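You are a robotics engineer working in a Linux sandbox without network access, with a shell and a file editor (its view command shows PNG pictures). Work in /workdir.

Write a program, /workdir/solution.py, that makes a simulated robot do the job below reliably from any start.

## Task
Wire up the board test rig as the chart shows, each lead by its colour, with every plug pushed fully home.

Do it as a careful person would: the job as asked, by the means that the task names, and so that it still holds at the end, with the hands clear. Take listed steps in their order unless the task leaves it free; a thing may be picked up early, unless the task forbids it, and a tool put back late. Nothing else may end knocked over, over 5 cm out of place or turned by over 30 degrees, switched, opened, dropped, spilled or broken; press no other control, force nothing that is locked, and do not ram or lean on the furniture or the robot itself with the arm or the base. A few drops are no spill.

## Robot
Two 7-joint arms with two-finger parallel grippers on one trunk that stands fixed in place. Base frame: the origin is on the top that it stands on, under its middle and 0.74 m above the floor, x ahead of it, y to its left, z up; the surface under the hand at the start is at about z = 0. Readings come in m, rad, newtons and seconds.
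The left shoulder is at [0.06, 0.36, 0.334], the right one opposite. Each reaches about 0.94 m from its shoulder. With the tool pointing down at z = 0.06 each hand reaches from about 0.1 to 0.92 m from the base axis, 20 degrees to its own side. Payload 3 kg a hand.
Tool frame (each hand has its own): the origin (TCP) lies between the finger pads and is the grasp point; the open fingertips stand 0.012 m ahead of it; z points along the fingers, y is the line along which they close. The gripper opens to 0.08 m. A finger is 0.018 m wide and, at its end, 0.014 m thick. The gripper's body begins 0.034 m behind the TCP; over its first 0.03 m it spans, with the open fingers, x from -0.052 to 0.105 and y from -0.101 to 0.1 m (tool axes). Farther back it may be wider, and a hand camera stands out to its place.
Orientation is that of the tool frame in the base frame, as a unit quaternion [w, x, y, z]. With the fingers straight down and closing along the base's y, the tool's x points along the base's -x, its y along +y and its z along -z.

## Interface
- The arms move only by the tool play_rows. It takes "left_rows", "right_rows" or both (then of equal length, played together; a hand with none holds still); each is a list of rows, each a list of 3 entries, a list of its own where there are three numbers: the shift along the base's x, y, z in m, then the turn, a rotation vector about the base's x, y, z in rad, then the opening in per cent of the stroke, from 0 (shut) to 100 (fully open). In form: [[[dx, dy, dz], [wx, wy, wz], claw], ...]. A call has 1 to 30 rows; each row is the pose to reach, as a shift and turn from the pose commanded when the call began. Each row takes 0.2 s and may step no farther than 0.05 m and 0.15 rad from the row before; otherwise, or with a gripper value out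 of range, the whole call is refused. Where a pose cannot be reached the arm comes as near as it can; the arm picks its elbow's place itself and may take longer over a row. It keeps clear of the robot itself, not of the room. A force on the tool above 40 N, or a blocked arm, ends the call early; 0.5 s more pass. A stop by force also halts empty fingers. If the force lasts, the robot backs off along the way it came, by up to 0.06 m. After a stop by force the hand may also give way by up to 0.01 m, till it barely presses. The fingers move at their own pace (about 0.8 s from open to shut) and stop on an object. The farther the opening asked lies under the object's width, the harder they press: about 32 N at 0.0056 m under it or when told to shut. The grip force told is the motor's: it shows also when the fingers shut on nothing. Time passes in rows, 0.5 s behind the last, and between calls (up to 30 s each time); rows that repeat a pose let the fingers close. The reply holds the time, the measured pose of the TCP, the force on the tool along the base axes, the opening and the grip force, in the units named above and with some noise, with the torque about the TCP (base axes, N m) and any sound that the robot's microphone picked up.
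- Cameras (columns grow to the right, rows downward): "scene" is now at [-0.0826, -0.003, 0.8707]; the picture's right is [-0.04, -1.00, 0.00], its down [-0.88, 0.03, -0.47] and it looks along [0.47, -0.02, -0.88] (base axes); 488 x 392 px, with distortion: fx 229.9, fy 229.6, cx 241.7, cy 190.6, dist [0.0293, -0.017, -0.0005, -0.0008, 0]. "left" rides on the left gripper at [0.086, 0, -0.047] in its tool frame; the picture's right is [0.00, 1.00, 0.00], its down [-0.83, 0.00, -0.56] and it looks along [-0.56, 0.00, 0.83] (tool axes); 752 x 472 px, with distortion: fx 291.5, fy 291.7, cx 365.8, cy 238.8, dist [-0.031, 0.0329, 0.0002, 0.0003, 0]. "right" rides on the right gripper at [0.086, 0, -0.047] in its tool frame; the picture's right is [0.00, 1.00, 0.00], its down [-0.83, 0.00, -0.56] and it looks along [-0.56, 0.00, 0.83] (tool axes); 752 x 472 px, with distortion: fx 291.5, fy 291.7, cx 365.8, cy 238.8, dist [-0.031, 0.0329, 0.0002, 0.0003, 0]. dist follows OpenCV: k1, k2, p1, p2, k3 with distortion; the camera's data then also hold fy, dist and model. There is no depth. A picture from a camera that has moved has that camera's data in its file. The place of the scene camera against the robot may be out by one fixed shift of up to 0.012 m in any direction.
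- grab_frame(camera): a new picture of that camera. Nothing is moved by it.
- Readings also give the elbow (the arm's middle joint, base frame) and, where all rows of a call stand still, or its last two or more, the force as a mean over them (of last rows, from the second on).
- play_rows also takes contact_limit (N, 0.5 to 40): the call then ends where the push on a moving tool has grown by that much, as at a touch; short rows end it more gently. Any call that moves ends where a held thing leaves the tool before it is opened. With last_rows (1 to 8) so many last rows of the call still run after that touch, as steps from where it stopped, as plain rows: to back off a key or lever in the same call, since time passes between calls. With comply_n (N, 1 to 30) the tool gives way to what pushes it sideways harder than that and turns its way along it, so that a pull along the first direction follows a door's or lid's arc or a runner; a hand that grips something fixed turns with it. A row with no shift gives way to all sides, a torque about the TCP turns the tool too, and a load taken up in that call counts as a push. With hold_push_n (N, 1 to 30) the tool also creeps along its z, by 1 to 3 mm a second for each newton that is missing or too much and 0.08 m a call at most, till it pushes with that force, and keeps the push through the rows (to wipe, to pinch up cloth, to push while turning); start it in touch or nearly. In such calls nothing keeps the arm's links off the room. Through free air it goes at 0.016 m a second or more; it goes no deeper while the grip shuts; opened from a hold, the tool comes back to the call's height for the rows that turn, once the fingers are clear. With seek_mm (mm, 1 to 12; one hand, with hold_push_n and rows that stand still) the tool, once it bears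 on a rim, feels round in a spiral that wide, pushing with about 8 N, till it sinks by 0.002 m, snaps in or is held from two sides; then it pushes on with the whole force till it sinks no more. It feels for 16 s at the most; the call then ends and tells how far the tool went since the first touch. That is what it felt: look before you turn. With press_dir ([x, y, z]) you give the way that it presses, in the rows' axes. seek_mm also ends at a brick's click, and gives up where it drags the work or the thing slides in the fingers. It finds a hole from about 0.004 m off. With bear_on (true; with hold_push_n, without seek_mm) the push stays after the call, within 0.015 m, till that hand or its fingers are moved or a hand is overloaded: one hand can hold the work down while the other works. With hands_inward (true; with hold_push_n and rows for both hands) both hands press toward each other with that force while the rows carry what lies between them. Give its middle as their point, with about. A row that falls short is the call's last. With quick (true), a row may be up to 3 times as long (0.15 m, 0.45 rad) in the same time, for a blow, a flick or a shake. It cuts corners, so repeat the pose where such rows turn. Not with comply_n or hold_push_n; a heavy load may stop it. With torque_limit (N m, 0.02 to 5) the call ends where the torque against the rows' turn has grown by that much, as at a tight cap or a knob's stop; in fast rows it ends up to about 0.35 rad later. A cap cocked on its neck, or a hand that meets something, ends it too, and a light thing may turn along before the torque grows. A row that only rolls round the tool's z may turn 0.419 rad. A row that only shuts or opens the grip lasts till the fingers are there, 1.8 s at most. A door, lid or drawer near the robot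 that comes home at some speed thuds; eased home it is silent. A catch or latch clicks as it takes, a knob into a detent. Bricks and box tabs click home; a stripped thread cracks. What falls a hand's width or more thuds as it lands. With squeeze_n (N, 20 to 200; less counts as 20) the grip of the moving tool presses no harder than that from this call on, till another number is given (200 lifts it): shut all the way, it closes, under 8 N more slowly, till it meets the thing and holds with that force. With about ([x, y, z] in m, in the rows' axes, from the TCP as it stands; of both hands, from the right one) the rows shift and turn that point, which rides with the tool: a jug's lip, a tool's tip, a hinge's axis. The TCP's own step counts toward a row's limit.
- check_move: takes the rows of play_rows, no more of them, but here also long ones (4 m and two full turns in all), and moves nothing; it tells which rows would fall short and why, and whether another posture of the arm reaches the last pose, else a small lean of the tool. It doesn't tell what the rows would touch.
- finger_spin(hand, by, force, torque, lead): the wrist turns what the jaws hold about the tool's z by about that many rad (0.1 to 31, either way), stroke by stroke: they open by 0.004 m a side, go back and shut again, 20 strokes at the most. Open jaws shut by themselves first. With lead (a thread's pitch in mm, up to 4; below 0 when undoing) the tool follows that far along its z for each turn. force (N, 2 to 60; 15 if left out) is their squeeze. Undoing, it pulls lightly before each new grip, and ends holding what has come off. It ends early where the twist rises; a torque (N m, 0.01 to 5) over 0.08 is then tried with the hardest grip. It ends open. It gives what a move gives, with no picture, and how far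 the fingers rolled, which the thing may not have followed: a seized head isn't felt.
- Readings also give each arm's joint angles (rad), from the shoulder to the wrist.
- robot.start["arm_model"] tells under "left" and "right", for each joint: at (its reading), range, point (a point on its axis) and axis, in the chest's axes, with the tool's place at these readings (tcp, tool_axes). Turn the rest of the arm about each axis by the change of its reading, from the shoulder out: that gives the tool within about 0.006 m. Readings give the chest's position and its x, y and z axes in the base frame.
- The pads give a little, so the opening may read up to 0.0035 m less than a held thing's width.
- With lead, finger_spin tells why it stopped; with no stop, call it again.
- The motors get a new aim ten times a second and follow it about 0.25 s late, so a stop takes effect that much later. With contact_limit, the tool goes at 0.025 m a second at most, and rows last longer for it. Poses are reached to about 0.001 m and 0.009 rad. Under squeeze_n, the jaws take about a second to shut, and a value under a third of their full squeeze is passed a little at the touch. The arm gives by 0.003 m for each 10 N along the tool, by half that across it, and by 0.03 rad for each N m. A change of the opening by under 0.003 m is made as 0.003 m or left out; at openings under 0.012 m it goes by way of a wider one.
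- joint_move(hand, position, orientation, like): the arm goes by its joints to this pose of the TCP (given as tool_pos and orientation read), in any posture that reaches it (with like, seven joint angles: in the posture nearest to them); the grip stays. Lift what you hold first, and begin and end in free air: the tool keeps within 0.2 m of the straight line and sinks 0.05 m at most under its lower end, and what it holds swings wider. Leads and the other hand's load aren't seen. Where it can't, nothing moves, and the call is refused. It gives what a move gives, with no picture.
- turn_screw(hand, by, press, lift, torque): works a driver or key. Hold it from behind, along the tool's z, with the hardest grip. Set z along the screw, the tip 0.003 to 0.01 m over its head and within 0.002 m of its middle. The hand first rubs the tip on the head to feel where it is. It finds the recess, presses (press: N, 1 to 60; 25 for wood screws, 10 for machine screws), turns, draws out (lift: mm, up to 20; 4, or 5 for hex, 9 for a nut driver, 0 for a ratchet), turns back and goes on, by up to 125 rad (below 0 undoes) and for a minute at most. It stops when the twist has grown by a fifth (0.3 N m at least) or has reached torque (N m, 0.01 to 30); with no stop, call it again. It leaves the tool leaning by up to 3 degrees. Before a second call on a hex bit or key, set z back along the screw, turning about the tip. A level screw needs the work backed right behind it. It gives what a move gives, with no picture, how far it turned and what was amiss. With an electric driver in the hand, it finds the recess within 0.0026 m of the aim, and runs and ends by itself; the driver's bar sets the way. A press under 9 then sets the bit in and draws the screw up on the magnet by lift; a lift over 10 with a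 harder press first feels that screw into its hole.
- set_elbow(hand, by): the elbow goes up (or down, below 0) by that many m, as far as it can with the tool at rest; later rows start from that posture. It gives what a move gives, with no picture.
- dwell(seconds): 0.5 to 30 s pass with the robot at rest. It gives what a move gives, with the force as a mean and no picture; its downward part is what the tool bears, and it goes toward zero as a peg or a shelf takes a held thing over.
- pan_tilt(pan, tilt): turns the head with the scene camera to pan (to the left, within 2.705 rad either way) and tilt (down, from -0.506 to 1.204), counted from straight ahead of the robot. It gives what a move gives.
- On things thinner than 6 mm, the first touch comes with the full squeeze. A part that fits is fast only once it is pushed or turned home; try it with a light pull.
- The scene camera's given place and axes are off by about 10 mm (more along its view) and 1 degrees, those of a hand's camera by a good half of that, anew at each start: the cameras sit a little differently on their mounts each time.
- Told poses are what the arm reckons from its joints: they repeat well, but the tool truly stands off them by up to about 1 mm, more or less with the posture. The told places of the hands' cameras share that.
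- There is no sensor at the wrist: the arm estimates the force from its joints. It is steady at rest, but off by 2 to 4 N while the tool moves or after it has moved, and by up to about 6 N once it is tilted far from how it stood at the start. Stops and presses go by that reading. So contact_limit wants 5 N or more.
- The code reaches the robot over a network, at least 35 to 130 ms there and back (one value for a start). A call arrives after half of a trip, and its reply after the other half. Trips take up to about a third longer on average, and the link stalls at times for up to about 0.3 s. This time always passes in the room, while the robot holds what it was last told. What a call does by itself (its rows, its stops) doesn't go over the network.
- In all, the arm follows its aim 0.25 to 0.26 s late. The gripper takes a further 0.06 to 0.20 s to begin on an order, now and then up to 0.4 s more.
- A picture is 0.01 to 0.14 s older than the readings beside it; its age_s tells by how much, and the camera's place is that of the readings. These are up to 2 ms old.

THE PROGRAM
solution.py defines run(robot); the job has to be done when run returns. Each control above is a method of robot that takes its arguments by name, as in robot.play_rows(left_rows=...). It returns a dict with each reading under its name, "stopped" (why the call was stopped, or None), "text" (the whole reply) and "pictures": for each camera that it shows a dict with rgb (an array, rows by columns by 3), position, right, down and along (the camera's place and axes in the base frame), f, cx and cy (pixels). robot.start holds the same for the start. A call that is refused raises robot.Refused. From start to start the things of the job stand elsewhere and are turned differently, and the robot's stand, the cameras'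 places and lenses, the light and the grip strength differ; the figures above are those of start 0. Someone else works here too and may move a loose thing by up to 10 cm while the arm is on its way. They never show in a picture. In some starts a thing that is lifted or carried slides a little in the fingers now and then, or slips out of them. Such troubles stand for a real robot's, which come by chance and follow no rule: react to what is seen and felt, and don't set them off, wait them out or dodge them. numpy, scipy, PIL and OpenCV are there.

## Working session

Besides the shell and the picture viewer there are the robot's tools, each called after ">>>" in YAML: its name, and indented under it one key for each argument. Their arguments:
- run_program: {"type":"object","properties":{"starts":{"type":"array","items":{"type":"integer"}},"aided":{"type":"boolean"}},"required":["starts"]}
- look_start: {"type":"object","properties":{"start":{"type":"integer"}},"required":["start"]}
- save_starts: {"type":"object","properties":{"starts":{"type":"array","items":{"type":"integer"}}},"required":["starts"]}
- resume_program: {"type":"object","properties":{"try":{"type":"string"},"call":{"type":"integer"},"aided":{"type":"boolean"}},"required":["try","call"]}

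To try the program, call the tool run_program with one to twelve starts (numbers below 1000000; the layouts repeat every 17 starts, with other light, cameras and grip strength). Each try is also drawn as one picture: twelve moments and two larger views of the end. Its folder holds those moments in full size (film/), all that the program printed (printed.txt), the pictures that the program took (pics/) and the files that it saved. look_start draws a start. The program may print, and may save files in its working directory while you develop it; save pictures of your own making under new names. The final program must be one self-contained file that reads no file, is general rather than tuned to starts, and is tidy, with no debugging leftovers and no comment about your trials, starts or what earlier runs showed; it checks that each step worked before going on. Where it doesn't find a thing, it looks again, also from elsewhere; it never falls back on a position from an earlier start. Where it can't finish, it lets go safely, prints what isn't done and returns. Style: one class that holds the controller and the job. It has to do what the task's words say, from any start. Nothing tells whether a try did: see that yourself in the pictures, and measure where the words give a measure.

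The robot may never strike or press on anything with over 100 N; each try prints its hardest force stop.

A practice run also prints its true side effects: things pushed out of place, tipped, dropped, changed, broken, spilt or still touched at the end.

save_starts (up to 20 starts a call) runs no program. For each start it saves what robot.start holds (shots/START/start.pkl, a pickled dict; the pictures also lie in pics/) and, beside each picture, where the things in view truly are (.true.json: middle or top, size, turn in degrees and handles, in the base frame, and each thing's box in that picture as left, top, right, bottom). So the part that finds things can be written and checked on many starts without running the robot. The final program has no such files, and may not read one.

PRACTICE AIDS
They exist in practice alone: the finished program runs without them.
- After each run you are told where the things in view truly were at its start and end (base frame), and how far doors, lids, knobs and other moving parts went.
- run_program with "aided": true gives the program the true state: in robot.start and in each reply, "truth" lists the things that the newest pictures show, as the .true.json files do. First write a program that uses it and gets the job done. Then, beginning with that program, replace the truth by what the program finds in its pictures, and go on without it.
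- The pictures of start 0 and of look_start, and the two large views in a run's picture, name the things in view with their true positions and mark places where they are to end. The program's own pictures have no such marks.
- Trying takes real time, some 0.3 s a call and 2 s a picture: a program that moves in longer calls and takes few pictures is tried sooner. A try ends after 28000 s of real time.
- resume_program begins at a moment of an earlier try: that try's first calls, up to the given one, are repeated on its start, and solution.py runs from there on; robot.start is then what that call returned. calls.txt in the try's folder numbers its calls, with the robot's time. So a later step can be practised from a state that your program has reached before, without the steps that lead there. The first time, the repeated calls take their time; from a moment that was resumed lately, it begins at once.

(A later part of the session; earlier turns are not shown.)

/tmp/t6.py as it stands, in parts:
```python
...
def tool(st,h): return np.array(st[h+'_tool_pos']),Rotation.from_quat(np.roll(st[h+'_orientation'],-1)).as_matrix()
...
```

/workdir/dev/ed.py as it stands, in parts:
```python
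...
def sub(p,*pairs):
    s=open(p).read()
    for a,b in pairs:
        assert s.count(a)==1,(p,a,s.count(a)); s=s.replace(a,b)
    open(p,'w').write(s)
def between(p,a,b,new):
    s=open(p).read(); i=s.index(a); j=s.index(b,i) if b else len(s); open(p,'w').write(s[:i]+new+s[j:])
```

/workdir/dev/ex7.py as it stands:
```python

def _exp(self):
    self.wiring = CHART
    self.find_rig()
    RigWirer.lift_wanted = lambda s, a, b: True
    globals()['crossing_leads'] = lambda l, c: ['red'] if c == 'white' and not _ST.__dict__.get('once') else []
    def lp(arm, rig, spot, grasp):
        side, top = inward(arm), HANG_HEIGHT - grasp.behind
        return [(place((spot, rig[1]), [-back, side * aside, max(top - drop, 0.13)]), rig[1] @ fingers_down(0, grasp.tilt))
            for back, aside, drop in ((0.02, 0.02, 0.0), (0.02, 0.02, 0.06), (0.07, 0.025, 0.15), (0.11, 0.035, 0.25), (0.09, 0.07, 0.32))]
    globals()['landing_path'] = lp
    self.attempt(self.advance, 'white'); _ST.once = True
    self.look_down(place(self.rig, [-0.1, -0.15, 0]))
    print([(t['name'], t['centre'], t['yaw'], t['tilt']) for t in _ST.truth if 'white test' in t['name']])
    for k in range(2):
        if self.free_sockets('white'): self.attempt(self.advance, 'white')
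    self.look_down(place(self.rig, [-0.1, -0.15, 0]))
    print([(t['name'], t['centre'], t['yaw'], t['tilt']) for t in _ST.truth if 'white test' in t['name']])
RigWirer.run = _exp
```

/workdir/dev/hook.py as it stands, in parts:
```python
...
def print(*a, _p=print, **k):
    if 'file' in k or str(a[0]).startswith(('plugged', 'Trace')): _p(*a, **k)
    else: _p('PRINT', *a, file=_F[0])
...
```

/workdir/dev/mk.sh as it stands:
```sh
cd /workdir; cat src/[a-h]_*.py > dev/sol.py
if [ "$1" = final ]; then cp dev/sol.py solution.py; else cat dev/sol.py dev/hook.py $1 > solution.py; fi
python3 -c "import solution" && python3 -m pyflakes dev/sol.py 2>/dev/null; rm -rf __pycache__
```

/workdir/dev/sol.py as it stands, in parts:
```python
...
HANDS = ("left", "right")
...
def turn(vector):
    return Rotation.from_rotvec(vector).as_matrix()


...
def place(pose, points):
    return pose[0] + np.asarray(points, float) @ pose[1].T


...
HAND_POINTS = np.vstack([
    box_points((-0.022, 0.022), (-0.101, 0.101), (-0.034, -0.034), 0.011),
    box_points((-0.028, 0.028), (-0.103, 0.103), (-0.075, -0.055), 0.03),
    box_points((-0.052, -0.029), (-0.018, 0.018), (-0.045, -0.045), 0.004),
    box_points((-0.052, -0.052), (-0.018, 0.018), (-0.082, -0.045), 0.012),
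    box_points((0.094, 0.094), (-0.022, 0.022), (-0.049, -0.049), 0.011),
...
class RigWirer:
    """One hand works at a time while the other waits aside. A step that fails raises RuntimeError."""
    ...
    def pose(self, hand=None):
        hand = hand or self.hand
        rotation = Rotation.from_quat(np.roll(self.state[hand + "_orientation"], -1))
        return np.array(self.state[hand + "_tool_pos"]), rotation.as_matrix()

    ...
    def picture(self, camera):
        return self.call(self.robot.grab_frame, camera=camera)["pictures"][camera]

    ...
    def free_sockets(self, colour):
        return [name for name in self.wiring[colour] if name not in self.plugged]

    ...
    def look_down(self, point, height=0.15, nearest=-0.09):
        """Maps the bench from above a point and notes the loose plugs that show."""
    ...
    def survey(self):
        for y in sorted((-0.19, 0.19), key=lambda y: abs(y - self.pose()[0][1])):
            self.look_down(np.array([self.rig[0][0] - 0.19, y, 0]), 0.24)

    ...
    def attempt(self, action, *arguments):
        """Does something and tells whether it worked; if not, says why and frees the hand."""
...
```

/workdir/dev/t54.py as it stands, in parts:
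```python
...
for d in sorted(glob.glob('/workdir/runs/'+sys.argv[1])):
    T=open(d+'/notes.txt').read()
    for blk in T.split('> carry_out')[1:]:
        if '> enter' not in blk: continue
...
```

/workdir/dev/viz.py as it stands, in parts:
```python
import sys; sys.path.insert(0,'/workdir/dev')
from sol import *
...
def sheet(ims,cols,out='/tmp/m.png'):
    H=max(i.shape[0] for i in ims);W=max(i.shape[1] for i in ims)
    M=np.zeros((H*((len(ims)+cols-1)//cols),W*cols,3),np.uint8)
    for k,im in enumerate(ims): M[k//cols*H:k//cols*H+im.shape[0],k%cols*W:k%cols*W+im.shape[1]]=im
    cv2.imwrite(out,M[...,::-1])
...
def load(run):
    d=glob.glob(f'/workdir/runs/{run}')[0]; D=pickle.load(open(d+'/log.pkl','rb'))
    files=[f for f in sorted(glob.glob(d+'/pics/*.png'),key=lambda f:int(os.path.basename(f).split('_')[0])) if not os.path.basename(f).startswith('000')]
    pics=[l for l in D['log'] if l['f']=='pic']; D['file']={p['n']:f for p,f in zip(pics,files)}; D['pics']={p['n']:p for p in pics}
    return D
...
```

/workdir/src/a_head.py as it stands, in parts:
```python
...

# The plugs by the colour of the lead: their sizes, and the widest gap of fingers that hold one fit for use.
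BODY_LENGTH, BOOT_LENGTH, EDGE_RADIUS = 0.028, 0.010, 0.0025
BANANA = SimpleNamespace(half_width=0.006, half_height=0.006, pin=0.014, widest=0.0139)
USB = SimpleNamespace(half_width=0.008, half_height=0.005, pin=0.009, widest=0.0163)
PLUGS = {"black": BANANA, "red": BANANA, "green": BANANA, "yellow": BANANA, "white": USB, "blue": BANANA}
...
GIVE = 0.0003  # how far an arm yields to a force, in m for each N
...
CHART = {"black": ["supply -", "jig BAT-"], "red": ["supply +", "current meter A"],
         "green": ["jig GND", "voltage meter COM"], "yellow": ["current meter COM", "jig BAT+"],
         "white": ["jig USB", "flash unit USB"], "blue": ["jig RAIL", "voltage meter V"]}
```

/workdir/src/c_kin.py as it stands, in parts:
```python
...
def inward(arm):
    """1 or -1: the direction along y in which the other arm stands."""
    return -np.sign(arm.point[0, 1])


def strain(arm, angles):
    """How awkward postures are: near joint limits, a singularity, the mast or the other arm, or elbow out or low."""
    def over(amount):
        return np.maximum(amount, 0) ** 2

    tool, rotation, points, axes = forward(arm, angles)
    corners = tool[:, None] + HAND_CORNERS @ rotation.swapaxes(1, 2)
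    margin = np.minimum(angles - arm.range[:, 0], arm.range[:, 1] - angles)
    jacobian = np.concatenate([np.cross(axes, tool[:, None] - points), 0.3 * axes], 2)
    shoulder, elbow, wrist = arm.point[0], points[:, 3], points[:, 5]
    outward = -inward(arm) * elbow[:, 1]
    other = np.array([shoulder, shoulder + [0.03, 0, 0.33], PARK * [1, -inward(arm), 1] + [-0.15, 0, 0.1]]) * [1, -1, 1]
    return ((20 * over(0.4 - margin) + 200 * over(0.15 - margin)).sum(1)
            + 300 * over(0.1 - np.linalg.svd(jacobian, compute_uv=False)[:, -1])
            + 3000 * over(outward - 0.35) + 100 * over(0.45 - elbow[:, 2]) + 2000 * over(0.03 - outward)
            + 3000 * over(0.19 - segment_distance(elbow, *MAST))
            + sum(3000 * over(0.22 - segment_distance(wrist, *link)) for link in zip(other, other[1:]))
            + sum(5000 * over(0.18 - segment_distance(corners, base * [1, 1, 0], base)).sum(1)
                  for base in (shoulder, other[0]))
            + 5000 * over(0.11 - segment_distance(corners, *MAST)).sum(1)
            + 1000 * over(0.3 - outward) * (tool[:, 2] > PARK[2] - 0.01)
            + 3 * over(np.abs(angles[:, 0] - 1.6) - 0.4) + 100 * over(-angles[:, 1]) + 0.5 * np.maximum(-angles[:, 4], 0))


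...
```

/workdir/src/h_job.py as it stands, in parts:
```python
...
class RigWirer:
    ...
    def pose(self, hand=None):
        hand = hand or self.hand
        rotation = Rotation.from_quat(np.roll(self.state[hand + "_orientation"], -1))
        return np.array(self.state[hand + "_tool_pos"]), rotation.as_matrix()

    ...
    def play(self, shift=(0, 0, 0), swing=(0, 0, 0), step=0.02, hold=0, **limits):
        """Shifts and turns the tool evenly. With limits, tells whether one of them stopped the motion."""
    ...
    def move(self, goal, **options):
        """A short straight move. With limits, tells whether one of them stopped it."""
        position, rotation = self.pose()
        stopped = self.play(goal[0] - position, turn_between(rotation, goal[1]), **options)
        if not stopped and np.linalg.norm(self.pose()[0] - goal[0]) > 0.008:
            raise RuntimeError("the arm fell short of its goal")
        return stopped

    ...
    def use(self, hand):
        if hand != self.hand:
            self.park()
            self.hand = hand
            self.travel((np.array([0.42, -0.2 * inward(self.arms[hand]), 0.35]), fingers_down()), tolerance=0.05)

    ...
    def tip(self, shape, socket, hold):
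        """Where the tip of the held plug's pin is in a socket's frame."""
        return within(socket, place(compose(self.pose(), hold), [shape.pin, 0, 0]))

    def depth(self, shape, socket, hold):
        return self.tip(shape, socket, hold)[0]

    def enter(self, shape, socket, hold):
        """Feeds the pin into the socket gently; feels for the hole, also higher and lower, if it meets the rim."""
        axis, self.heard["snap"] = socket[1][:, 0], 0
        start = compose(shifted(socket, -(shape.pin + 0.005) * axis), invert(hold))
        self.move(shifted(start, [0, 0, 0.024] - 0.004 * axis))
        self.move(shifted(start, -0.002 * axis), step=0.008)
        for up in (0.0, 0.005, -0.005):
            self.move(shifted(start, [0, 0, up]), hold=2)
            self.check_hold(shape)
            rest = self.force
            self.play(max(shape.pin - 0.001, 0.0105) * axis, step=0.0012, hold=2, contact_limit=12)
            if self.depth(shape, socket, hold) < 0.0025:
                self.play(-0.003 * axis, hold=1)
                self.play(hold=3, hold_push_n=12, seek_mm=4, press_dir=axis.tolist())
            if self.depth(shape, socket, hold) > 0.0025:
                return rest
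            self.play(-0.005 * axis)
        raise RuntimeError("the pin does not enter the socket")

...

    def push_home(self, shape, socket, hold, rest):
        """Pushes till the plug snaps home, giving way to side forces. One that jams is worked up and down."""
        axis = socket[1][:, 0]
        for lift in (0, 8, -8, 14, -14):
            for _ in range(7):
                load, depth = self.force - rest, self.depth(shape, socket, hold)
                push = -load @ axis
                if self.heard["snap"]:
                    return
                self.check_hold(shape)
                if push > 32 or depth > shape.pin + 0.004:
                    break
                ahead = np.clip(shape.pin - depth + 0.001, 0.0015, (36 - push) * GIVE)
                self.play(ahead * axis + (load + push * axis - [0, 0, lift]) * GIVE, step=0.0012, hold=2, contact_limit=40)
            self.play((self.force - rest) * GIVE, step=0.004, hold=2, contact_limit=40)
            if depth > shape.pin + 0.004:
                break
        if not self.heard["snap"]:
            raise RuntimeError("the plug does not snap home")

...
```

```bash
cd /workdir; cat > /tmp/e4.py <<'E'
import sys; sys.path.insert(0,'/workdir/dev')
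from ed import *
sub('a_head.py',
('''# The plugs by the colour of the lead: their sizes, and the widest gap of fingers that hold one fit for use.
''','''# The plugs by the colour of the lead: their sizes, the widest gap of fingers that hold one fit for use,
# and the depth at which its pin has surely entered a socket.
'''),
("pin=0.014, widest=0.0139)","pin=0.014, widest=0.0139, entered=0.005)"),
("pin=0.009, widest=0.0163)","pin=0.009, widest=0.0163, entered=0.0025)"))
between('h_job.py','            self.play(max(shape.pin - 0.001','    def push_home(','''            self.play((shape.entered + 0.008) * axis, step=0.0012, hold=2, contact_limit=12)
            if self.tip(shape, socket, hold)[0] > shape.entered:
                return rest
            self.play(-0.003 * axis, hold=1)
            self.play(hold=3, hold_push_n=12, seek_mm=4, press_dir=axis.tolist())
            if self.heard["snap"] or "sank" in str(self.state["stopped"]) and self.tip(shape, socket, hold)[0] > 0.002:
                return rest
            self.play(-0.005 * axis)
        raise RuntimeError("the pin does not enter the socket")

    def level(self, shape, socket, hold, rest):
        """A pin that found its hole only with the hand held higher points downward: the hand leans to level it."""
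        higher = self.tip(shape, socket, hold)[2]
        if higher < 0.0017 or self.heard["snap"]:
            return
        self.play((self.force - rest) * GIVE / 2, step=0.004, hold=1, contact_limit=40)
        position, rotation = self.pose()
        for angle in np.arange(min(higher / (shape.pin + 0.003), 0.35), 0.05, -0.04):
            lean = turn(-angle * socket[1][:, 1])
            goal = socket[0] + lean @ (position - socket[0]), lean @ rotation
            if place(goal, HAND_POINTS)[:, 2].min() > 0.008:
                self.move(goal, step=0.002, hold=1, contact_limit=15)
                return

''')
sub('h_job.py',('''    def depth(self, shape, socket, hold):
        return self.tip(shape, socket, hold)[0]

''',''),("self.depth(shape, socket, hold)","self.tip(shape, socket, hold)[0]"),
("for lift in (0, 8, -8, 14, -14):","for lift in (0, 12, -12, 20, -20):"))
sub('c_kin.py',("            + 1000 * over(0.3 - outward)","            + 600 * over(inward(arm) * tool[:, 1] - 0.17)\n            + 1000 * over(0.3 - outward)"))
E
python3 /tmp/e4.py
cat > dev/res.py <<'E'
# usage: res.py RUN call body.py  -> /tmp/ex.py (state of the run at that call + the experiment's body)
import sys; sys.path.insert(0,'/workdir/dev')
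from viz import *
import re
run,call=sys.argv[1],int(sys.argv[2]); D=load(run)
st=[l for l in D['log'] if l['f']=='call' and l['n']<=call][-1]
plugged={}
T=open(glob.glob('/workdir/runs/'+run)[0]+'/notes.txt').read(); T=T[:T.index('   #%d '%call)]
for blk in T.split('> carry_out')[1:]:
    m=re.match(r' \(PLUG \w <(\w+) .*?> >(.*?) <at',blk)
    if m and 'snap' in blk.replace('not snap',''): plugged[m.group(2)]=m.group(1)
L=lambda d:'{'+', '.join('%r: tuple(map(np.array, %r))'%(k,[np.asarray(x).tolist() for x in v]) for k,v in d.items())+'}'
s=f'''
def _exp(self):
    self.wiring = CHART; self.hand = {st['hand']!r}; self.plugged = {plugged!r}
    self.rigs = {L(D['rigs'])}
    self.nominal = {L(D['nominal'])}
    self.mount_error = {{k: np.array(v) for k, v in { {k:v.tolist() for k,v in D['error'].items()}!r}.items()}}
'''+''.join('    '+l for l in open(sys.argv[3]))+'RigWirer.run = _exp\n'
open('/tmp/ex.py','w').write(s); print(st['hand'],plugged)
E
sed -n 1,3p runs/018_start58/calls.txt; grep -n "^ *24[0-9]\b" runs/018_start58/calls.txt | cut -c1-100; awk '/#240 /,/#292 /' runs/018_start58/notes.txt | cut -c1-170 | sed 's/ play_ . t[0-9]*//'
```

```text
1 3.8 s play_rows
2 5.5 s joint_move
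3 9.6 s joint_move
240:240 488.3 s grab_frame
241:241 492.4 s joint_move
242:242 494.1 s joint_move
243:243 495.7 s joint_move
244:244 496.8 s joint_move
245:245 497.0 s grab_frame
246:246 501.3 s joint_move
247:247 502.4 s joint_move
248:248 502.5 s grab_frame
249:249 506.2 s joint_move
   #240 [  0.    0.  174.2] -> [446.2 307.3 249.9] F [-2.2  1.5  1.9] g21.4 q [ 1.5  0.7 -0.5  1.5 -0.5  0.8  1.5]   
   #241 joint r t487  -> [383.3 234.1 243.8] F [-0.4 -0.2 -0.4] g21.4 q [ 1.5  0.5 -0.5  1.7  0.2  1.   1. ]   
   #242 joint r t488  -> [345.3 189.9 240.4] F [ 0.7  0.3 -0.5] g21.4 q [ 1.3  0.4 -0.3  1.7  0.5  1.2  0.8]   
   #243 PIC
= look_down <black [384.7 380.    5.1] yaw 2 c1.96> <black [386.1 333.5   5. ] yaw -28 c1.93> <green [341.4  13.8   5.9] yaw -34 c1.92> <green [376.2  83.6   6.1] yaw -27
   #244 joint r t492  -> [344.7 113.9 241.2] F [ 0.2  0.3 -0.3] g21.4 q [ 1.8  0.4 -0.9  2.   0.6  1.2  0.6]   
   #245 joint r t494  -> [345.2  37.7 240. ] F [-0.3  0.6 -2.3] g21.4 q [ 2.2  0.5 -1.5  2.2  0.8  1.3  0.4]   
   #246 joint r t496  -> [ 346.  -114.3  239.8] F [-0.1 -1.5  0. ] g21.4 q [ 2.4  0.9 -1.9  2.5  0.9  1.5 -0.1]   
   #247 joint r t497  -> [ 345.6 -190.6  240.3] F [-0.9  1.3  0.2] g21.4 q [ 2.4  0.9 -2.   2.6  0.8  1.5 -0.2]   
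   #248 PIC
= look_down <green [341.1  11.9   5.9] yaw -33 c1.98> <green [376.2  81.7   5.6] yaw -25 c1.96> <yellow [395.3 -77.7   5.9] yaw 19 c1.94> <yellow [378.8 -39.1   5.7] yaw 
= next_action (yellow, 0.100, True)
   #249 joint r t501  -> [366.6   3.9 240.1] F [-0.1 -1.  -0.2] g21.4 q [ 2.2  0.8 -1.6  2.2  0.9  1.6  0.1]   
   #250 joint r t502  -> [375.3  81.7 240.3] F [-0.5 -0.9 -0.3] g21.4 q [ 2.1  0.8 -1.4  1.9  1.   1.6  0.3]   
   #251 PIC
= look_down <black [385.8 333.2   4.7] yaw -27 c1.89> <black [385.  379.1   4.9] yaw 1 c1.71> <green [341.2  13.7   6. ] yaw -33 c1.91> <green [376.2  83.3   6.5] yaw -27
> locate (yellow)
   #252 joint r t506  -> [445.  -57.6 150.8] F [ 0.4 -0.4 -0.1] g21.4 q [ 1.8  0.8 -1.3  2.1  0.9  1.4 -0. ]   
   #253 PIC
= look_down <green [341.5  12.6   6.3] yaw -33 c1.92> <green [376.1  82.4   5.2] yaw -25 c1.92> <yellow [395.3 -77.1   5.2] yaw 20 c1.92> <yellow [378.8 -38.5   5.8] yaw 
= locate <green [341.5  12.6   6.3] yaw -33 c1.92> <green [376.1  82.4   5.2] yaw -25 c1.92> <yellow [395.3 -77.1   5.2] yaw 20 c1.92> <yellow [378.8 -38.5   5.8] yaw 27 
= laying_pose (0.635, [380.5 134.7  13.2] e[180.   0. 180.])
= laying_pose (0.635, [380.5 134.7  13.2] e[180.   0. 180.])
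= laying_pose (0.615, [390.   28.7  13.2] e[180.   0. 180.])
= laying_pose (0.615, [380.   28.7  13.2] e[180.   0. 180.])
> carry_out (FETCH r <yellow [378.8 -38.5   5.8] yaw 27 c1.90> >135 <at [-24.   0.] yaw 0.0 tilt 0.00 b0 l0 h0> land [390.   28.7   0. ] cost -1.0)
> take (<yellow [378.8 -38.5   5.8] yaw 27 c1.90>, <at [-24.   0.] yaw 0.0 tilt 0.00 b0 l0 h0>)
   #254 joint r t513  -> [370.  -43.4 135.4] F [ 0.4 -0.5  0.8] g21.4 q [ 2.3  0.7 -1.4  2.5  1.1  0.8 -0.4]   
   #255 [ -0.1   0.4 -76.2] -> [370.2 -42.6  58.9] F [ 0.3 -1.1  0.9] g21.4 q    
   #256 PIC
= fit [391.3 -32.3   5.8] e[ 1.6  0.  26.7] -> [391.1 -31.6   5.9] e[ 0.9 -1.8 26.7] 64/64
   #257 [ -0.6   0.2 -26.4] -> [369.5 -43.   32.2] F [-0.1 -0.7  0.4] g21.4 q    
   #258 [  0.1   0.6 -19. ] -> [369.3 -42.1  13.7] F [-0.5  0.8  1.5] g21.4 q    
   #259 [0. 0. 0.] -> [369.1 -42.   13.7] F [-0.5  0.9  1.7] g11.2 q    
  truth [(array([380., -37.,   6.]), 27.0, 90), (array([396., -76.,   6.]), 20.0, 90)]
   #260 [ 0.   0.  81.3] -> [369.6 -41.9  94.4] F [-0.2  0.3  0.4] g11.2 q [ 2.2  0.7 -1.3  2.5  1.1  0.8 -0.4]   
> lay_out (FETCH r <yellow [378.8 -38.5   5.8] yaw 27 c1.90> >135 <at [-24.   0.] yaw 0.0 tilt 0.00 b0 l0 h0> land [390.   28.7   0. ] cost -1.0)
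   #261 [-33.1 -28.4  50.4] -> [336.4 -70.6 145.1] F [0.9 0.3 0.9] g11.2 q [ 2.5  0.6 -1.6  2.6  1.   0.8 -0.6]   
   #262 [-16.4 -13.9  24.9] -> [320.2 -83.8 170.2] F [-0.3  0.1 -0.5] g11.2 q [ 2.7  0.7 -1.8  2.7  0.9  0.9 -0.7]   
   #263 [-0.2 -0.7 72. ] -> [319.6 -85.7 242.7] F [-1.1  0.5  0.2] g11.2 q [ 2.8  0.9 -2.   2.7  0.9  1.2 -0.9]   
   #264 [ 0.4  1.2 71.7] -> [320.3 -84.  313.6] F [ 0.4 -1.1 -0.5] g11.2 q [ 2.7  1.1 -2.1  2.5  0.9  1.5 -1.3]   
   #265 [-0.3 -0.5 73.1] -> [319.9 -84.4 386.9] F [-0.1  0.3 -0.1] g11.2 q [ 2.6  1.2 -2.2  2.4  0.8  1.7 -1.6]   
   #266 [ 0.1 -0.1 72. ] -> [319.7 -84.4 459.1] F [-0.6  0.1  0.9] g11.2 q [ 2.6  1.1 -2.3  2.2  0.7  1.8 -1.9]   
   #267 [ 0.3 -0.1 35.9] -> [320.5 -84.5 494.9] F [-0.2  0.7  0. ] g11.2 q [ 2.5  1.1 -2.4  2.1  0.7  1.9 -2. ]   
   #268 [19.8 53.3  0. ] -> [339.9 -31.3 494.7] F [0.6 0.  0.4] g11.2 q [ 2.5  0.9 -2.2  2.   0.7  1.8 -2.1]   
   #269 [20.2 53.3  0.3] -> [360.6  21.8 495.4] F [-0.4 -1.3  0.9] g11.2 q [ 2.4  0.8 -2.1  1.8  0.7  1.8 -2.2]   
   #270 [ 9.4 26.9 -0.4] -> [370.   48.2 494.6] F [ 0.   0.  -0.2] g11.2 q [ 2.4  0.7 -1.9  1.7  0.7  1.8 -2.3]   
   #271 [  0.    0.5 -39.6] -> [369.5  49.4 454.9] F [-0.1  0.2  0. ] g11.2 q [ 2.3  0.7 -1.9  1.8  0.7  1.8 -2.3]   
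   #272 [  0.5  -0.7 -19.9] -> [370.1  48.9 434.8] F [ 0.4 -0.3 -0.4] g11.2 q [ 2.3  0.7 -1.9  1.8  0.7  1.7 -2.3]   
   #273 [-33.4   3.1 -59.8] -> [336.3  51.9 375.7] F [ 0.5 -0.2 -0.3] g11.2 q [ 2.4  0.7 -1.8  2.   0.8  1.7 -2.3]   
   #274 [-16.3   1.7 -30.7] -> [320.9  53.2 345. ] F [ 1.2  0.3 -0.6] g11.2 q [ 2.4  0.7 -1.8  2.   0.8  1.7 -2.3]   
   #275 [-27.5   7.1 -66.7] -> [292.7  60.4 278.4] F [0.4 0.4 0.8] g11.2 q [ 2.4  0.8 -1.7  2.1  1.   1.6 -2.2]   
   #276 [-12.7   3.2 -33.4] -> [280.5  63.9 244.1] F [ 0.  -0.4  0. ] g11.2 q [ 2.4  0.8 -1.6  2.2  1.   1.6 -2.2]   
   #277 [  4.    7.5 -14.7] -> [284.3  71.5 230.2] F [-0.2 -0.2 -0.3] g11.2 q [ 2.4  0.9 -1.6  2.2  1.1  1.6 -1.9]   
   #278 [  4.6   7.7 -16.3] -> [288.9  78.9 213.4] F [-1.  -1.  -0.6] g11.2 q [ 2.3  0.9 -1.6  2.1  1.1  1.6 -1.7]   
   #279 joint r t570  -> [289.6  78.8 214.4] F [ 0.8 -1.  -2. ] g11.2 q [ 2.3  0.5 -1.3  2.2  0.8  1.3 -1.5]   
   #280 [  3.7   8.2 -16.1] -> [293.   86.8 197.9] F [ 0.   0.  -0.6] g11.2 q [ 2.2  0.5 -1.3  2.2  0.9  1.2 -1.3]   
   #281 [  4.8   7.9 -15.1] -> [297.1  95.3 182.8] F [ 0.7  0.5 -0.8] g11.2 q [ 2.2  0.6 -1.3  2.1  0.9  1.3 -1. ]   
   #282 [ 2.9  3.3 -7.8] -> [300.7  98.5 174.7] F [-0.3 -0.6  0.2] g11.2 q [ 2.2  0.7 -1.3  2.1  0.9  1.3 -0.9]   
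> lay_down (FETCH r <yellow [378.8 -38.5   5.8] yaw 27 c1.90> >135 <at [-24.   0.] yaw 0.0 tilt 0.00 b0 l0 h0> land [390.   28.7   0. ] cost -1.0)
= laying_pose (0.830, [370.  134.7  13.2] e[180.   0. 180.])
   #283 [ 15.4   8.  -17.7] -> [316.6 106.4 157.2] F [ 0.2 -1.  -1.2] g11.2 q [ 2.2  0.8 -1.3  2.1  1.   1.2 -0.7]   
   #284 [ 14.9   8.2 -17.9] -> [331.3 114.8 139.2] F [-0.9 -0.5 -0.3] g11.2 q [ 2.2  0.8 -1.3  2.1  1.1  1.2 -0.4]   
   #285 [ 15.6   7.8 -17.6] -> [347.  122.2 122.2] F [-0.3  0.2 -0.1] g11.2 q [ 2.1  0.9 -1.2  2.1  1.2  1.1 -0.2]   
   #286 [ 15.3   8.5 -18.3] -> [362.2 130.9 103.3] F [-1.6  0.   0.1] g11.2 q [ 2.1  0.9 -1.1  2.   1.1  1.   0.2]   
   #287 [ 7.8  3.8 -8.3] -> [369.9 134.7  95.2] F [-0.7 -0.2  0. ] g11.2 q [ 2.   0.9 -1.1  2.   1.1  0.9  0.4]   
   #288 [  0.1  -0.  -42. ] -> [369.5 134.9  53.1] F [-0.4  1.   0.3] g11.2 q    
   #289 [  0.5  -0.2 -39.9] -> [369.5 134.9  13.7] F [-0.8 -0.6  3.6] g11.2 q    
   #290 [0. 0. 0.] -> [369.5 134.9  13.7] F [-0.1 -0.1  1.8] g20.2 q    
   #291 [  0.    0.  236.3] -> [370.3 134.4 249.7] F [-0.8 -0.9 -0.6] g20.2 q [ 2.2  0.6 -1.3  2.   0.7  1.1  0.6]   
   #292 joint r t598  -> [345.3 189.9 239.9] F [ 1.3  0.9 -0.1] g20.2 q [ 1.8  0.7 -1.   1.7  0.8  1.4  0.6]   
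```

```bash
cd /workdir; cat > /tmp/body.py <<'E'
self.opening[self.hand] = 0.021
_c = RigWirer.carry
def carry(s, goal, like):
    r = _c(s, goal, like); s.picture('scene'); return r
RigWirer.carry = carry
self.survey()
self.attempt(self.lift_lead, 'yellow', 0.15)
self.survey()
E
python3 dev/res.py 018_start58 248 /tmp/body.py; sh dev/mk.sh /tmp/ex.py
```

```text
right {'current meter A': 'red', 'supply +': 'red'}
```

>>> resume_program:
  try: "018_start58"
  call: 245
  aided: true

```text
start 58: the program crashed; ended at 494 s after 0 calls; force stops 0; side effects: none; picture: runs/019_start58/film.png
truly, at the start (base frame, m): black rig lead middle [0.26, 0.248, 0.003]; black test plug middle [0.362, 0.311, 0.006], turned -68.0 degrees; black test plug middle [0.377, 0.272, 0.006], turned -68.0 degrees; red rig lead middle [0.325, 0.109, 0.003]; red test plug middle [0.429, 0.163, 0.006], turned -74.0 degrees; red test plug middle [0.445, 0.129, 0.006], turned -76.0 degrees; green rig lead middle [0.236, 0.075, 0.003]; green test plug middle [0.353, 0.052, 0.006], turned -112.0 degrees; green test plug middle [0.34, 0.013, 0.006], turned -110.0 degrees; yellow rig lead middle [0.281, -0.106, 0.003]; yellow test plug middle [0.38, -0.037, 0.006], turned -63.0 degrees; yellow test plug middle [0.396, -0.076, 0.006], turned -70.0 degrees; white rig lead middle [0.25, -0.171, 0.003]; white test plug middle [0.355, -0.141, 0.005], turned -85.0 degrees; white test plug middle [0.374, -0.175, 0.005], turned -85.0 degrees; blue rig lead middle [0.294, -0.288, 0.003]
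truly, at the end (base frame, m): black rig lead middle [0.275, 0.377, 0.003]; black test plug middle [0.387, 0.332, 0.006], turned -117.0 degrees; black test plug middle [0.385, 0.38, 0.006], turned -87.0 degrees; red rig lead middle [0.345, 0.235, 0.023]; red test plug middle [0.458, 0.311, 0.039], turned -103.0 degrees; red test plug middle [0.457, 0.183, 0.04], turned -90.0 degrees; green rig lead middle [0.246, 0.094, 0.003]; green test plug middle [0.369, 0.086, 0.006], turned -106.0 degrees; green test plug middle [0.34, 0.013, 0.006], turned -113.0 degrees; yellow rig lead middle [0.281, -0.106, 0.003]; yellow test plug middle [0.38, -0.037, 0.006], turned -63.0 degrees; yellow test plug middle [0.396, -0.076, 0.006], turned -70.0 degrees; white rig lead middle [0.25, -0.171, 0.003]; white test plug middle [0.355, -0.141, 0.005], turned -85.0 degrees; white test plug middle [0.374, -0.175, 0.005], turned -85.0 degrees; blue rig lead middle [0.294, -0.288, 0.003]
Traceback (most recent call last):
  File "solution.py", line 1757, in run
    _F[0] = open('notes.txt', 'w'); w = RigWirer(_Proxy(robot))
                                        ~~~~~~~~^^^^^^^^^^^^^^^
  File "solution.py", line 1056, in __init__
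    self.nominal[hand] = compose(invert(self.pose(hand)), told_pose(robot.start["pictures"][hand]))
                                                                    ~~~~~~~~~~~~~~~~~~~~~~~^^^^^^
KeyError: 'left'
```

```bash
cd /workdir; python3 - <<'E'
s=open('dev/res.py').read()
s=s.replace("+'RigWirer.run = _exp\\n'","""+'''RigWirer.run = _exp
_i = RigWirer.__init__
def _init(self, robot):
    robot.start = dict(robot.start, pictures={h: dict(right=[1, 0, 0], down=[0, 1, 0], along=[0, 0, 1], position=[0, 0, 0]) for h in HANDS}); _i(self, robot)
RigWirer.__init__ = _init
'''""")
open('dev/res.py','w').write(s)
E
python3 dev/res.py 018_start58 248 /tmp/body.py; sh dev/mk.sh /tmp/ex.py
```

```text
right {'current meter A': 'red', 'supply +': 'red'}
```

>>> resume_program:
  try: "018_start58"
  call: 245
  aided: true

```text
start 58: the program ran to its end; ended at 616 s after 79 calls; force stops 0; side effects: none; picture: runs/020_start58/film.png
truly, at the start (base frame, m): black rig lead middle [0.26, 0.248, 0.003]; black test plug middle [0.362, 0.311, 0.006], turned -68.0 degrees; black test plug middle [0.377, 0.272, 0.006], turned -68.0 degrees; red rig lead middle [0.325, 0.109, 0.003]; red test plug middle [0.429, 0.163, 0.006], turned -74.0 degrees; red test plug middle [0.445, 0.129, 0.006], turned -76.0 degrees; green rig lead middle [0.236, 0.075, 0.003]; green test plug middle [0.353, 0.052, 0.006], turned -112.0 degrees; green test plug middle [0.34, 0.013, 0.006], turned -110.0 degrees; yellow rig lead middle [0.281, -0.106, 0.003]; yellow test plug middle [0.38, -0.037, 0.006], turned -63.0 degrees; yellow test plug middle [0.396, -0.076, 0.006], turned -70.0 degrees; white rig lead middle [0.25, -0.171, 0.003]; white test plug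 middle [0.355, -0.141, 0.005], turned -85.0 degrees; white test plug middle [0.374, -0.175, 0.005], turned -85.0 degrees; blue rig lead middle [0.294, -0.288, 0.003]
truly, at the end (base frame, m): black rig lead middle [0.275, 0.377, 0.003]; black test plug middle [0.387, 0.332, 0.006], turned -117.0 degrees; black test plug middle [0.385, 0.38, 0.006], turned -87.0 degrees; red rig lead middle [0.346, 0.234, 0.021]; red test plug middle [0.458, 0.311, 0.04], turned -101.0 degrees; red test plug middle [0.457, 0.183, 0.04], turned -90.0 degrees; green rig lead middle [0.246, 0.094, 0.003]; green test plug middle [0.369, 0.086, 0.006], turned -107.0 degrees; green test plug middle [0.34, 0.013, 0.006], turned -113.0 degrees; yellow rig lead middle [0.265, 0.175, 0.006]; yellow test plug middle [0.384, 0.227, 0.009], turned -89.0 degrees; yellow test plug middle [0.379, 0.123, 0.006], turned -87.0 degrees; white rig lead middle [0.364, -0.03, 0.006]; white test plug middle [0.392, -0.127, 0.005], turned 176.0 degrees; white test plug middle [0.377, -0.156, 0.005], turned -167.0 degrees; blue rig lead middle [0.294, -0.288, 0.003]
plugged 2 t 616.0 calls 79
```

```bash
cd /workdir; cat > dev/sc.py <<'E'
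import sys; sys.path.insert(0,'/workdir/dev')
from viz import *
D=load(sys.argv[1]); lo,hi=int(sys.argv[2]),int(sys.argv[3])
S=[n for n,p in D['pics'].items() if p['cam']=='scene'][lo:hi]
ims=[]
for n in S:
    im=cv2.imread(D['file'][n])[150:330,150:350,::-1]; im=cv2.resize(im,None,fx=2,fy=2,interpolation=cv2.INTER_CUBIC)
    st=[l for l in D['log'] if l['f']=='call' and l['n']<n][-1]
    cv2.putText(im,'%d %s'%(n,np.round(np.array(st['state'][st['hand']+'_tool_pos'])*100)),(3,15),0,.5,(255,0,255),1); ims.append(im)
sheet(ims,4)
E
python3 dev/sc.py 020_start58 0 16
```

```text
(no output)
```

View /tmp/m.png

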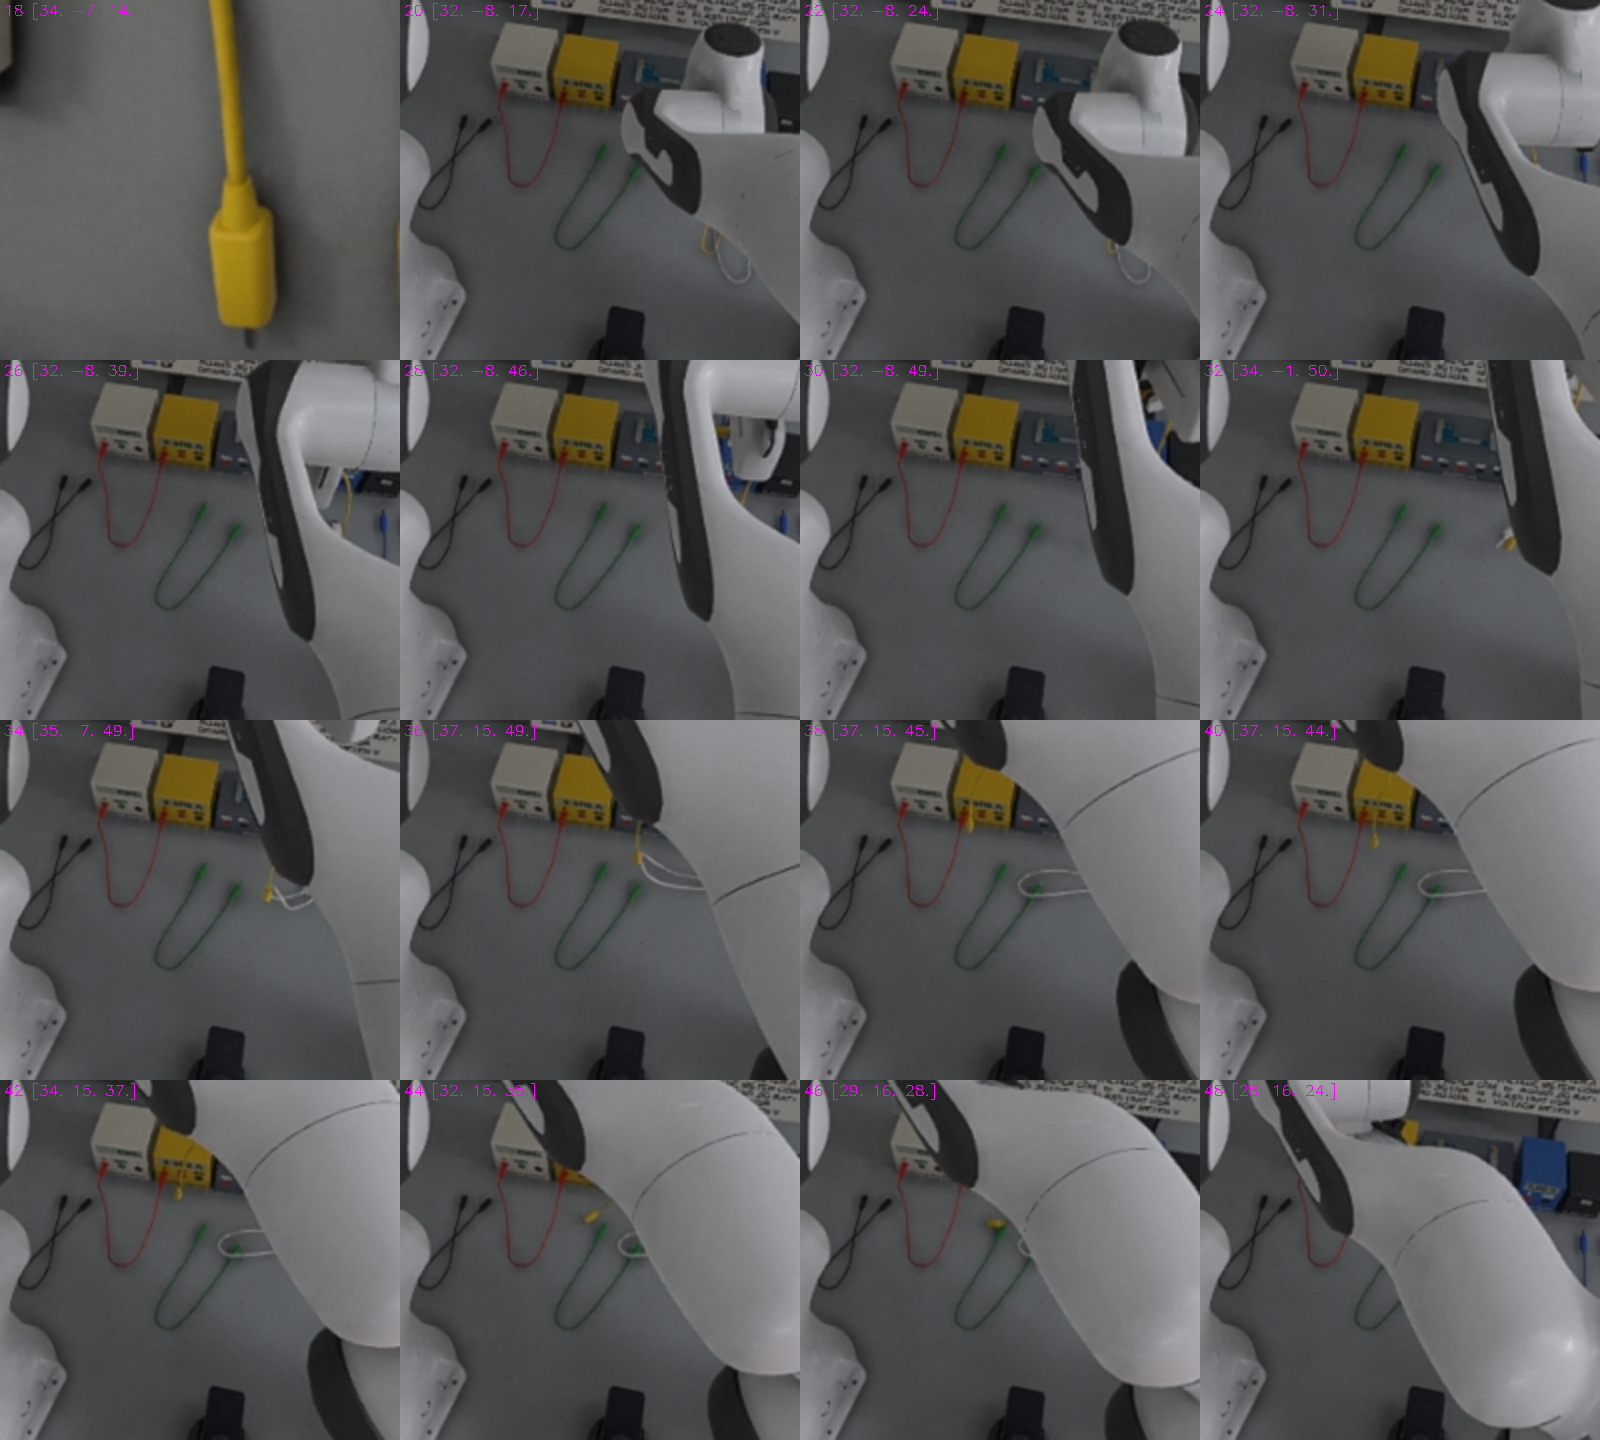

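```bash
cd /workdir; cat > /tmp/body.py <<'E'
self.opening[self.hand] = 0.021
globals()['LANDING'] = ((0.02, 0.02, 0.0, 0, 0), (0.02, 0.02, 0.06, 0, 0), (0.07, 0.025, 0.15, 0, 0), (0.11, 0.035, 0.25, 0, 0), (0.09, 0.07, 0.32, 0, 0))
def show():
    self.look_down(place(self.rig, [-0.1, -0.15, 0]))
    print('plugged', [(t['centre'], t['yaw'], t['tilt']) for t in _ST.truth if 'white test' in t['name']])
self.survey()
self.attempt(self.lift_lead, 'white', -0.16)
show()
for k in range(3):
    if self.free_sockets('white'): self.attempt(self.plug_one, 'white'); show()
E
grep -n "#20[0-9] " runs/018_start51/notes.txt | cut -c1-90; grep -c REFUSED runs/018_start51/notes.txt; python3 dev/res.py 018_start51 206 /tmp/body.py; sh dev/mk.sh /tmp/ex.py
```

```text
299:   #200 play_ l t404 [ 24.  -25.2   0.2] -> [ 378.7 -277.4   95.4] F [ 0.1  0.8 -0.3] 
300:   #201 play_ l t406 [ -0.   -0.3 -42.2] -> [ 378.6 -277.5   53.6] F [-1.   1.2  2.3] 
301:   #202 play_ l t408 [  0.1  -0.2 -40.4] -> [ 379.1 -277.8   13. ] F [-2.3  0.9  0.3] 
302:   #203 play_ l t410 [0. 0. 0.] -> [ 378.9 -277.9   13. ] F [-2.3  0.8  0.4] g20.0 q  
303:   #204 play_ l t420 [  0.   0. 237.] -> [ 378.5 -277.6  250.1] F [-0.1  0.6  1.8] g20
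304:   #205 joint l t421  -> [ 344.9 -189.8  240.1] F [0.6 0.8 1.8] g20.0 q [ 1.7  0.6 -0.
305:   #206 PIC
307:   #207 joint l t425  -> [344.7 -75.8 239.8] F [1.1 1.3 0.4] g20.0 q [ 2.1  0.5 -1.4  
308:   #208 joint l t427  -> [344.9  76.4 240.1] F [1.6 1.5 2.2] g20.0 q [ 2.4  0.9 -1.8  
309:   #209 joint l t428  -> [345.4 190.4 240.3] F [ 0.1 -0.2  1.1] g20.0 q [ 2.3  0.9 -2.
1
left {'current meter A': 'red', 'supply +': 'red'}
```

>>> resume_program:
  try: "018_start51"
  call: 206
  aided: true

```text
start 51: the program ran to its end; ended at 755 s after 157 calls; force stops 0; side effects: none; picture: runs/021_start51/film.png
truly, at the start (base frame, m): black rig lead middle [0.313, 0.361, 0.003]; red rig lead middle [0.297, 0.137, 0.003]; green rig lead middle [0.249, -0.031, 0.003]; green test plug middle [0.336, 0.053, 0.006], turned -58.0 degrees; green test plug middle [0.356, 0.018, 0.006], turned -55.0 degrees; yellow rig lead middle [0.249, -0.067, 0.003]; yellow test plug middle [0.37, -0.033, 0.006], turned -76.0 degrees; white rig lead middle [0.317, -0.169, 0.002]; white test plug middle [0.423, -0.118, 0.005], turned -75.0 degrees; white test plug middle [0.434, -0.158, 0.005], turned -75.0 degrees; blue rig lead middle [0.246, -0.308, 0.003]; blue test plug middle [0.333, -0.226, 0.006], turned -57.0 degrees; blue test plug middle [0.356, -0.261, 0.006], turned -57.0 degrees
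truly, at the end (base frame, m): black rig lead middle [0.267, 0.378, 0.003]; red rig lead middle [0.345, 0.246, 0.021]; green rig lead middle [0.247, -0.029, 0.004]; green test plug middle [0.336, 0.053, 0.006], turned -58.0 degrees; green test plug middle [0.356, 0.018, 0.006], turned -55.0 degrees; yellow rig lead middle [0.249, -0.06, 0.003]; yellow test plug middle [0.368, -0.034, 0.006], turned -78.0 degrees; yellow test plug middle [0.364, -0.067, 0.006], turned -94.0 degrees; white rig lead middle [0.35, -0.177, 0.018]; white test plug middle [0.455, -0.09, 0.04], turned -90.0 degrees; white test plug middle [0.455, -0.256, 0.04], turned -93.0 degrees; blue rig lead middle [0.263, -0.296, 0.003]; blue test plug middle [0.381, -0.278, 0.006], turned -90.0 degrees; blue test plug middle [0.381, -0.327, 0.006], turned -92.0 degrees
plugged [([0.381, -0.19, 0.008], -87.0, 78), ([0.309, -0.148, 0.005], 4.0, 90)]
plugged [([0.455, -0.09, 0.041], -92.0, 86), ([0.375, -0.097, 0.005], 3.0, 90)]
plugged [([0.455, -0.09, 0.04], -91.0, 89), ([0.381, -0.132, 0.005], -65.0, 90)]
plugged [([0.455, -0.09, 0.04], -90.0, 90), ([0.455, -0.256, 0.04], -93.0, 89)]
plugged 4 t 755.2 calls 157
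```

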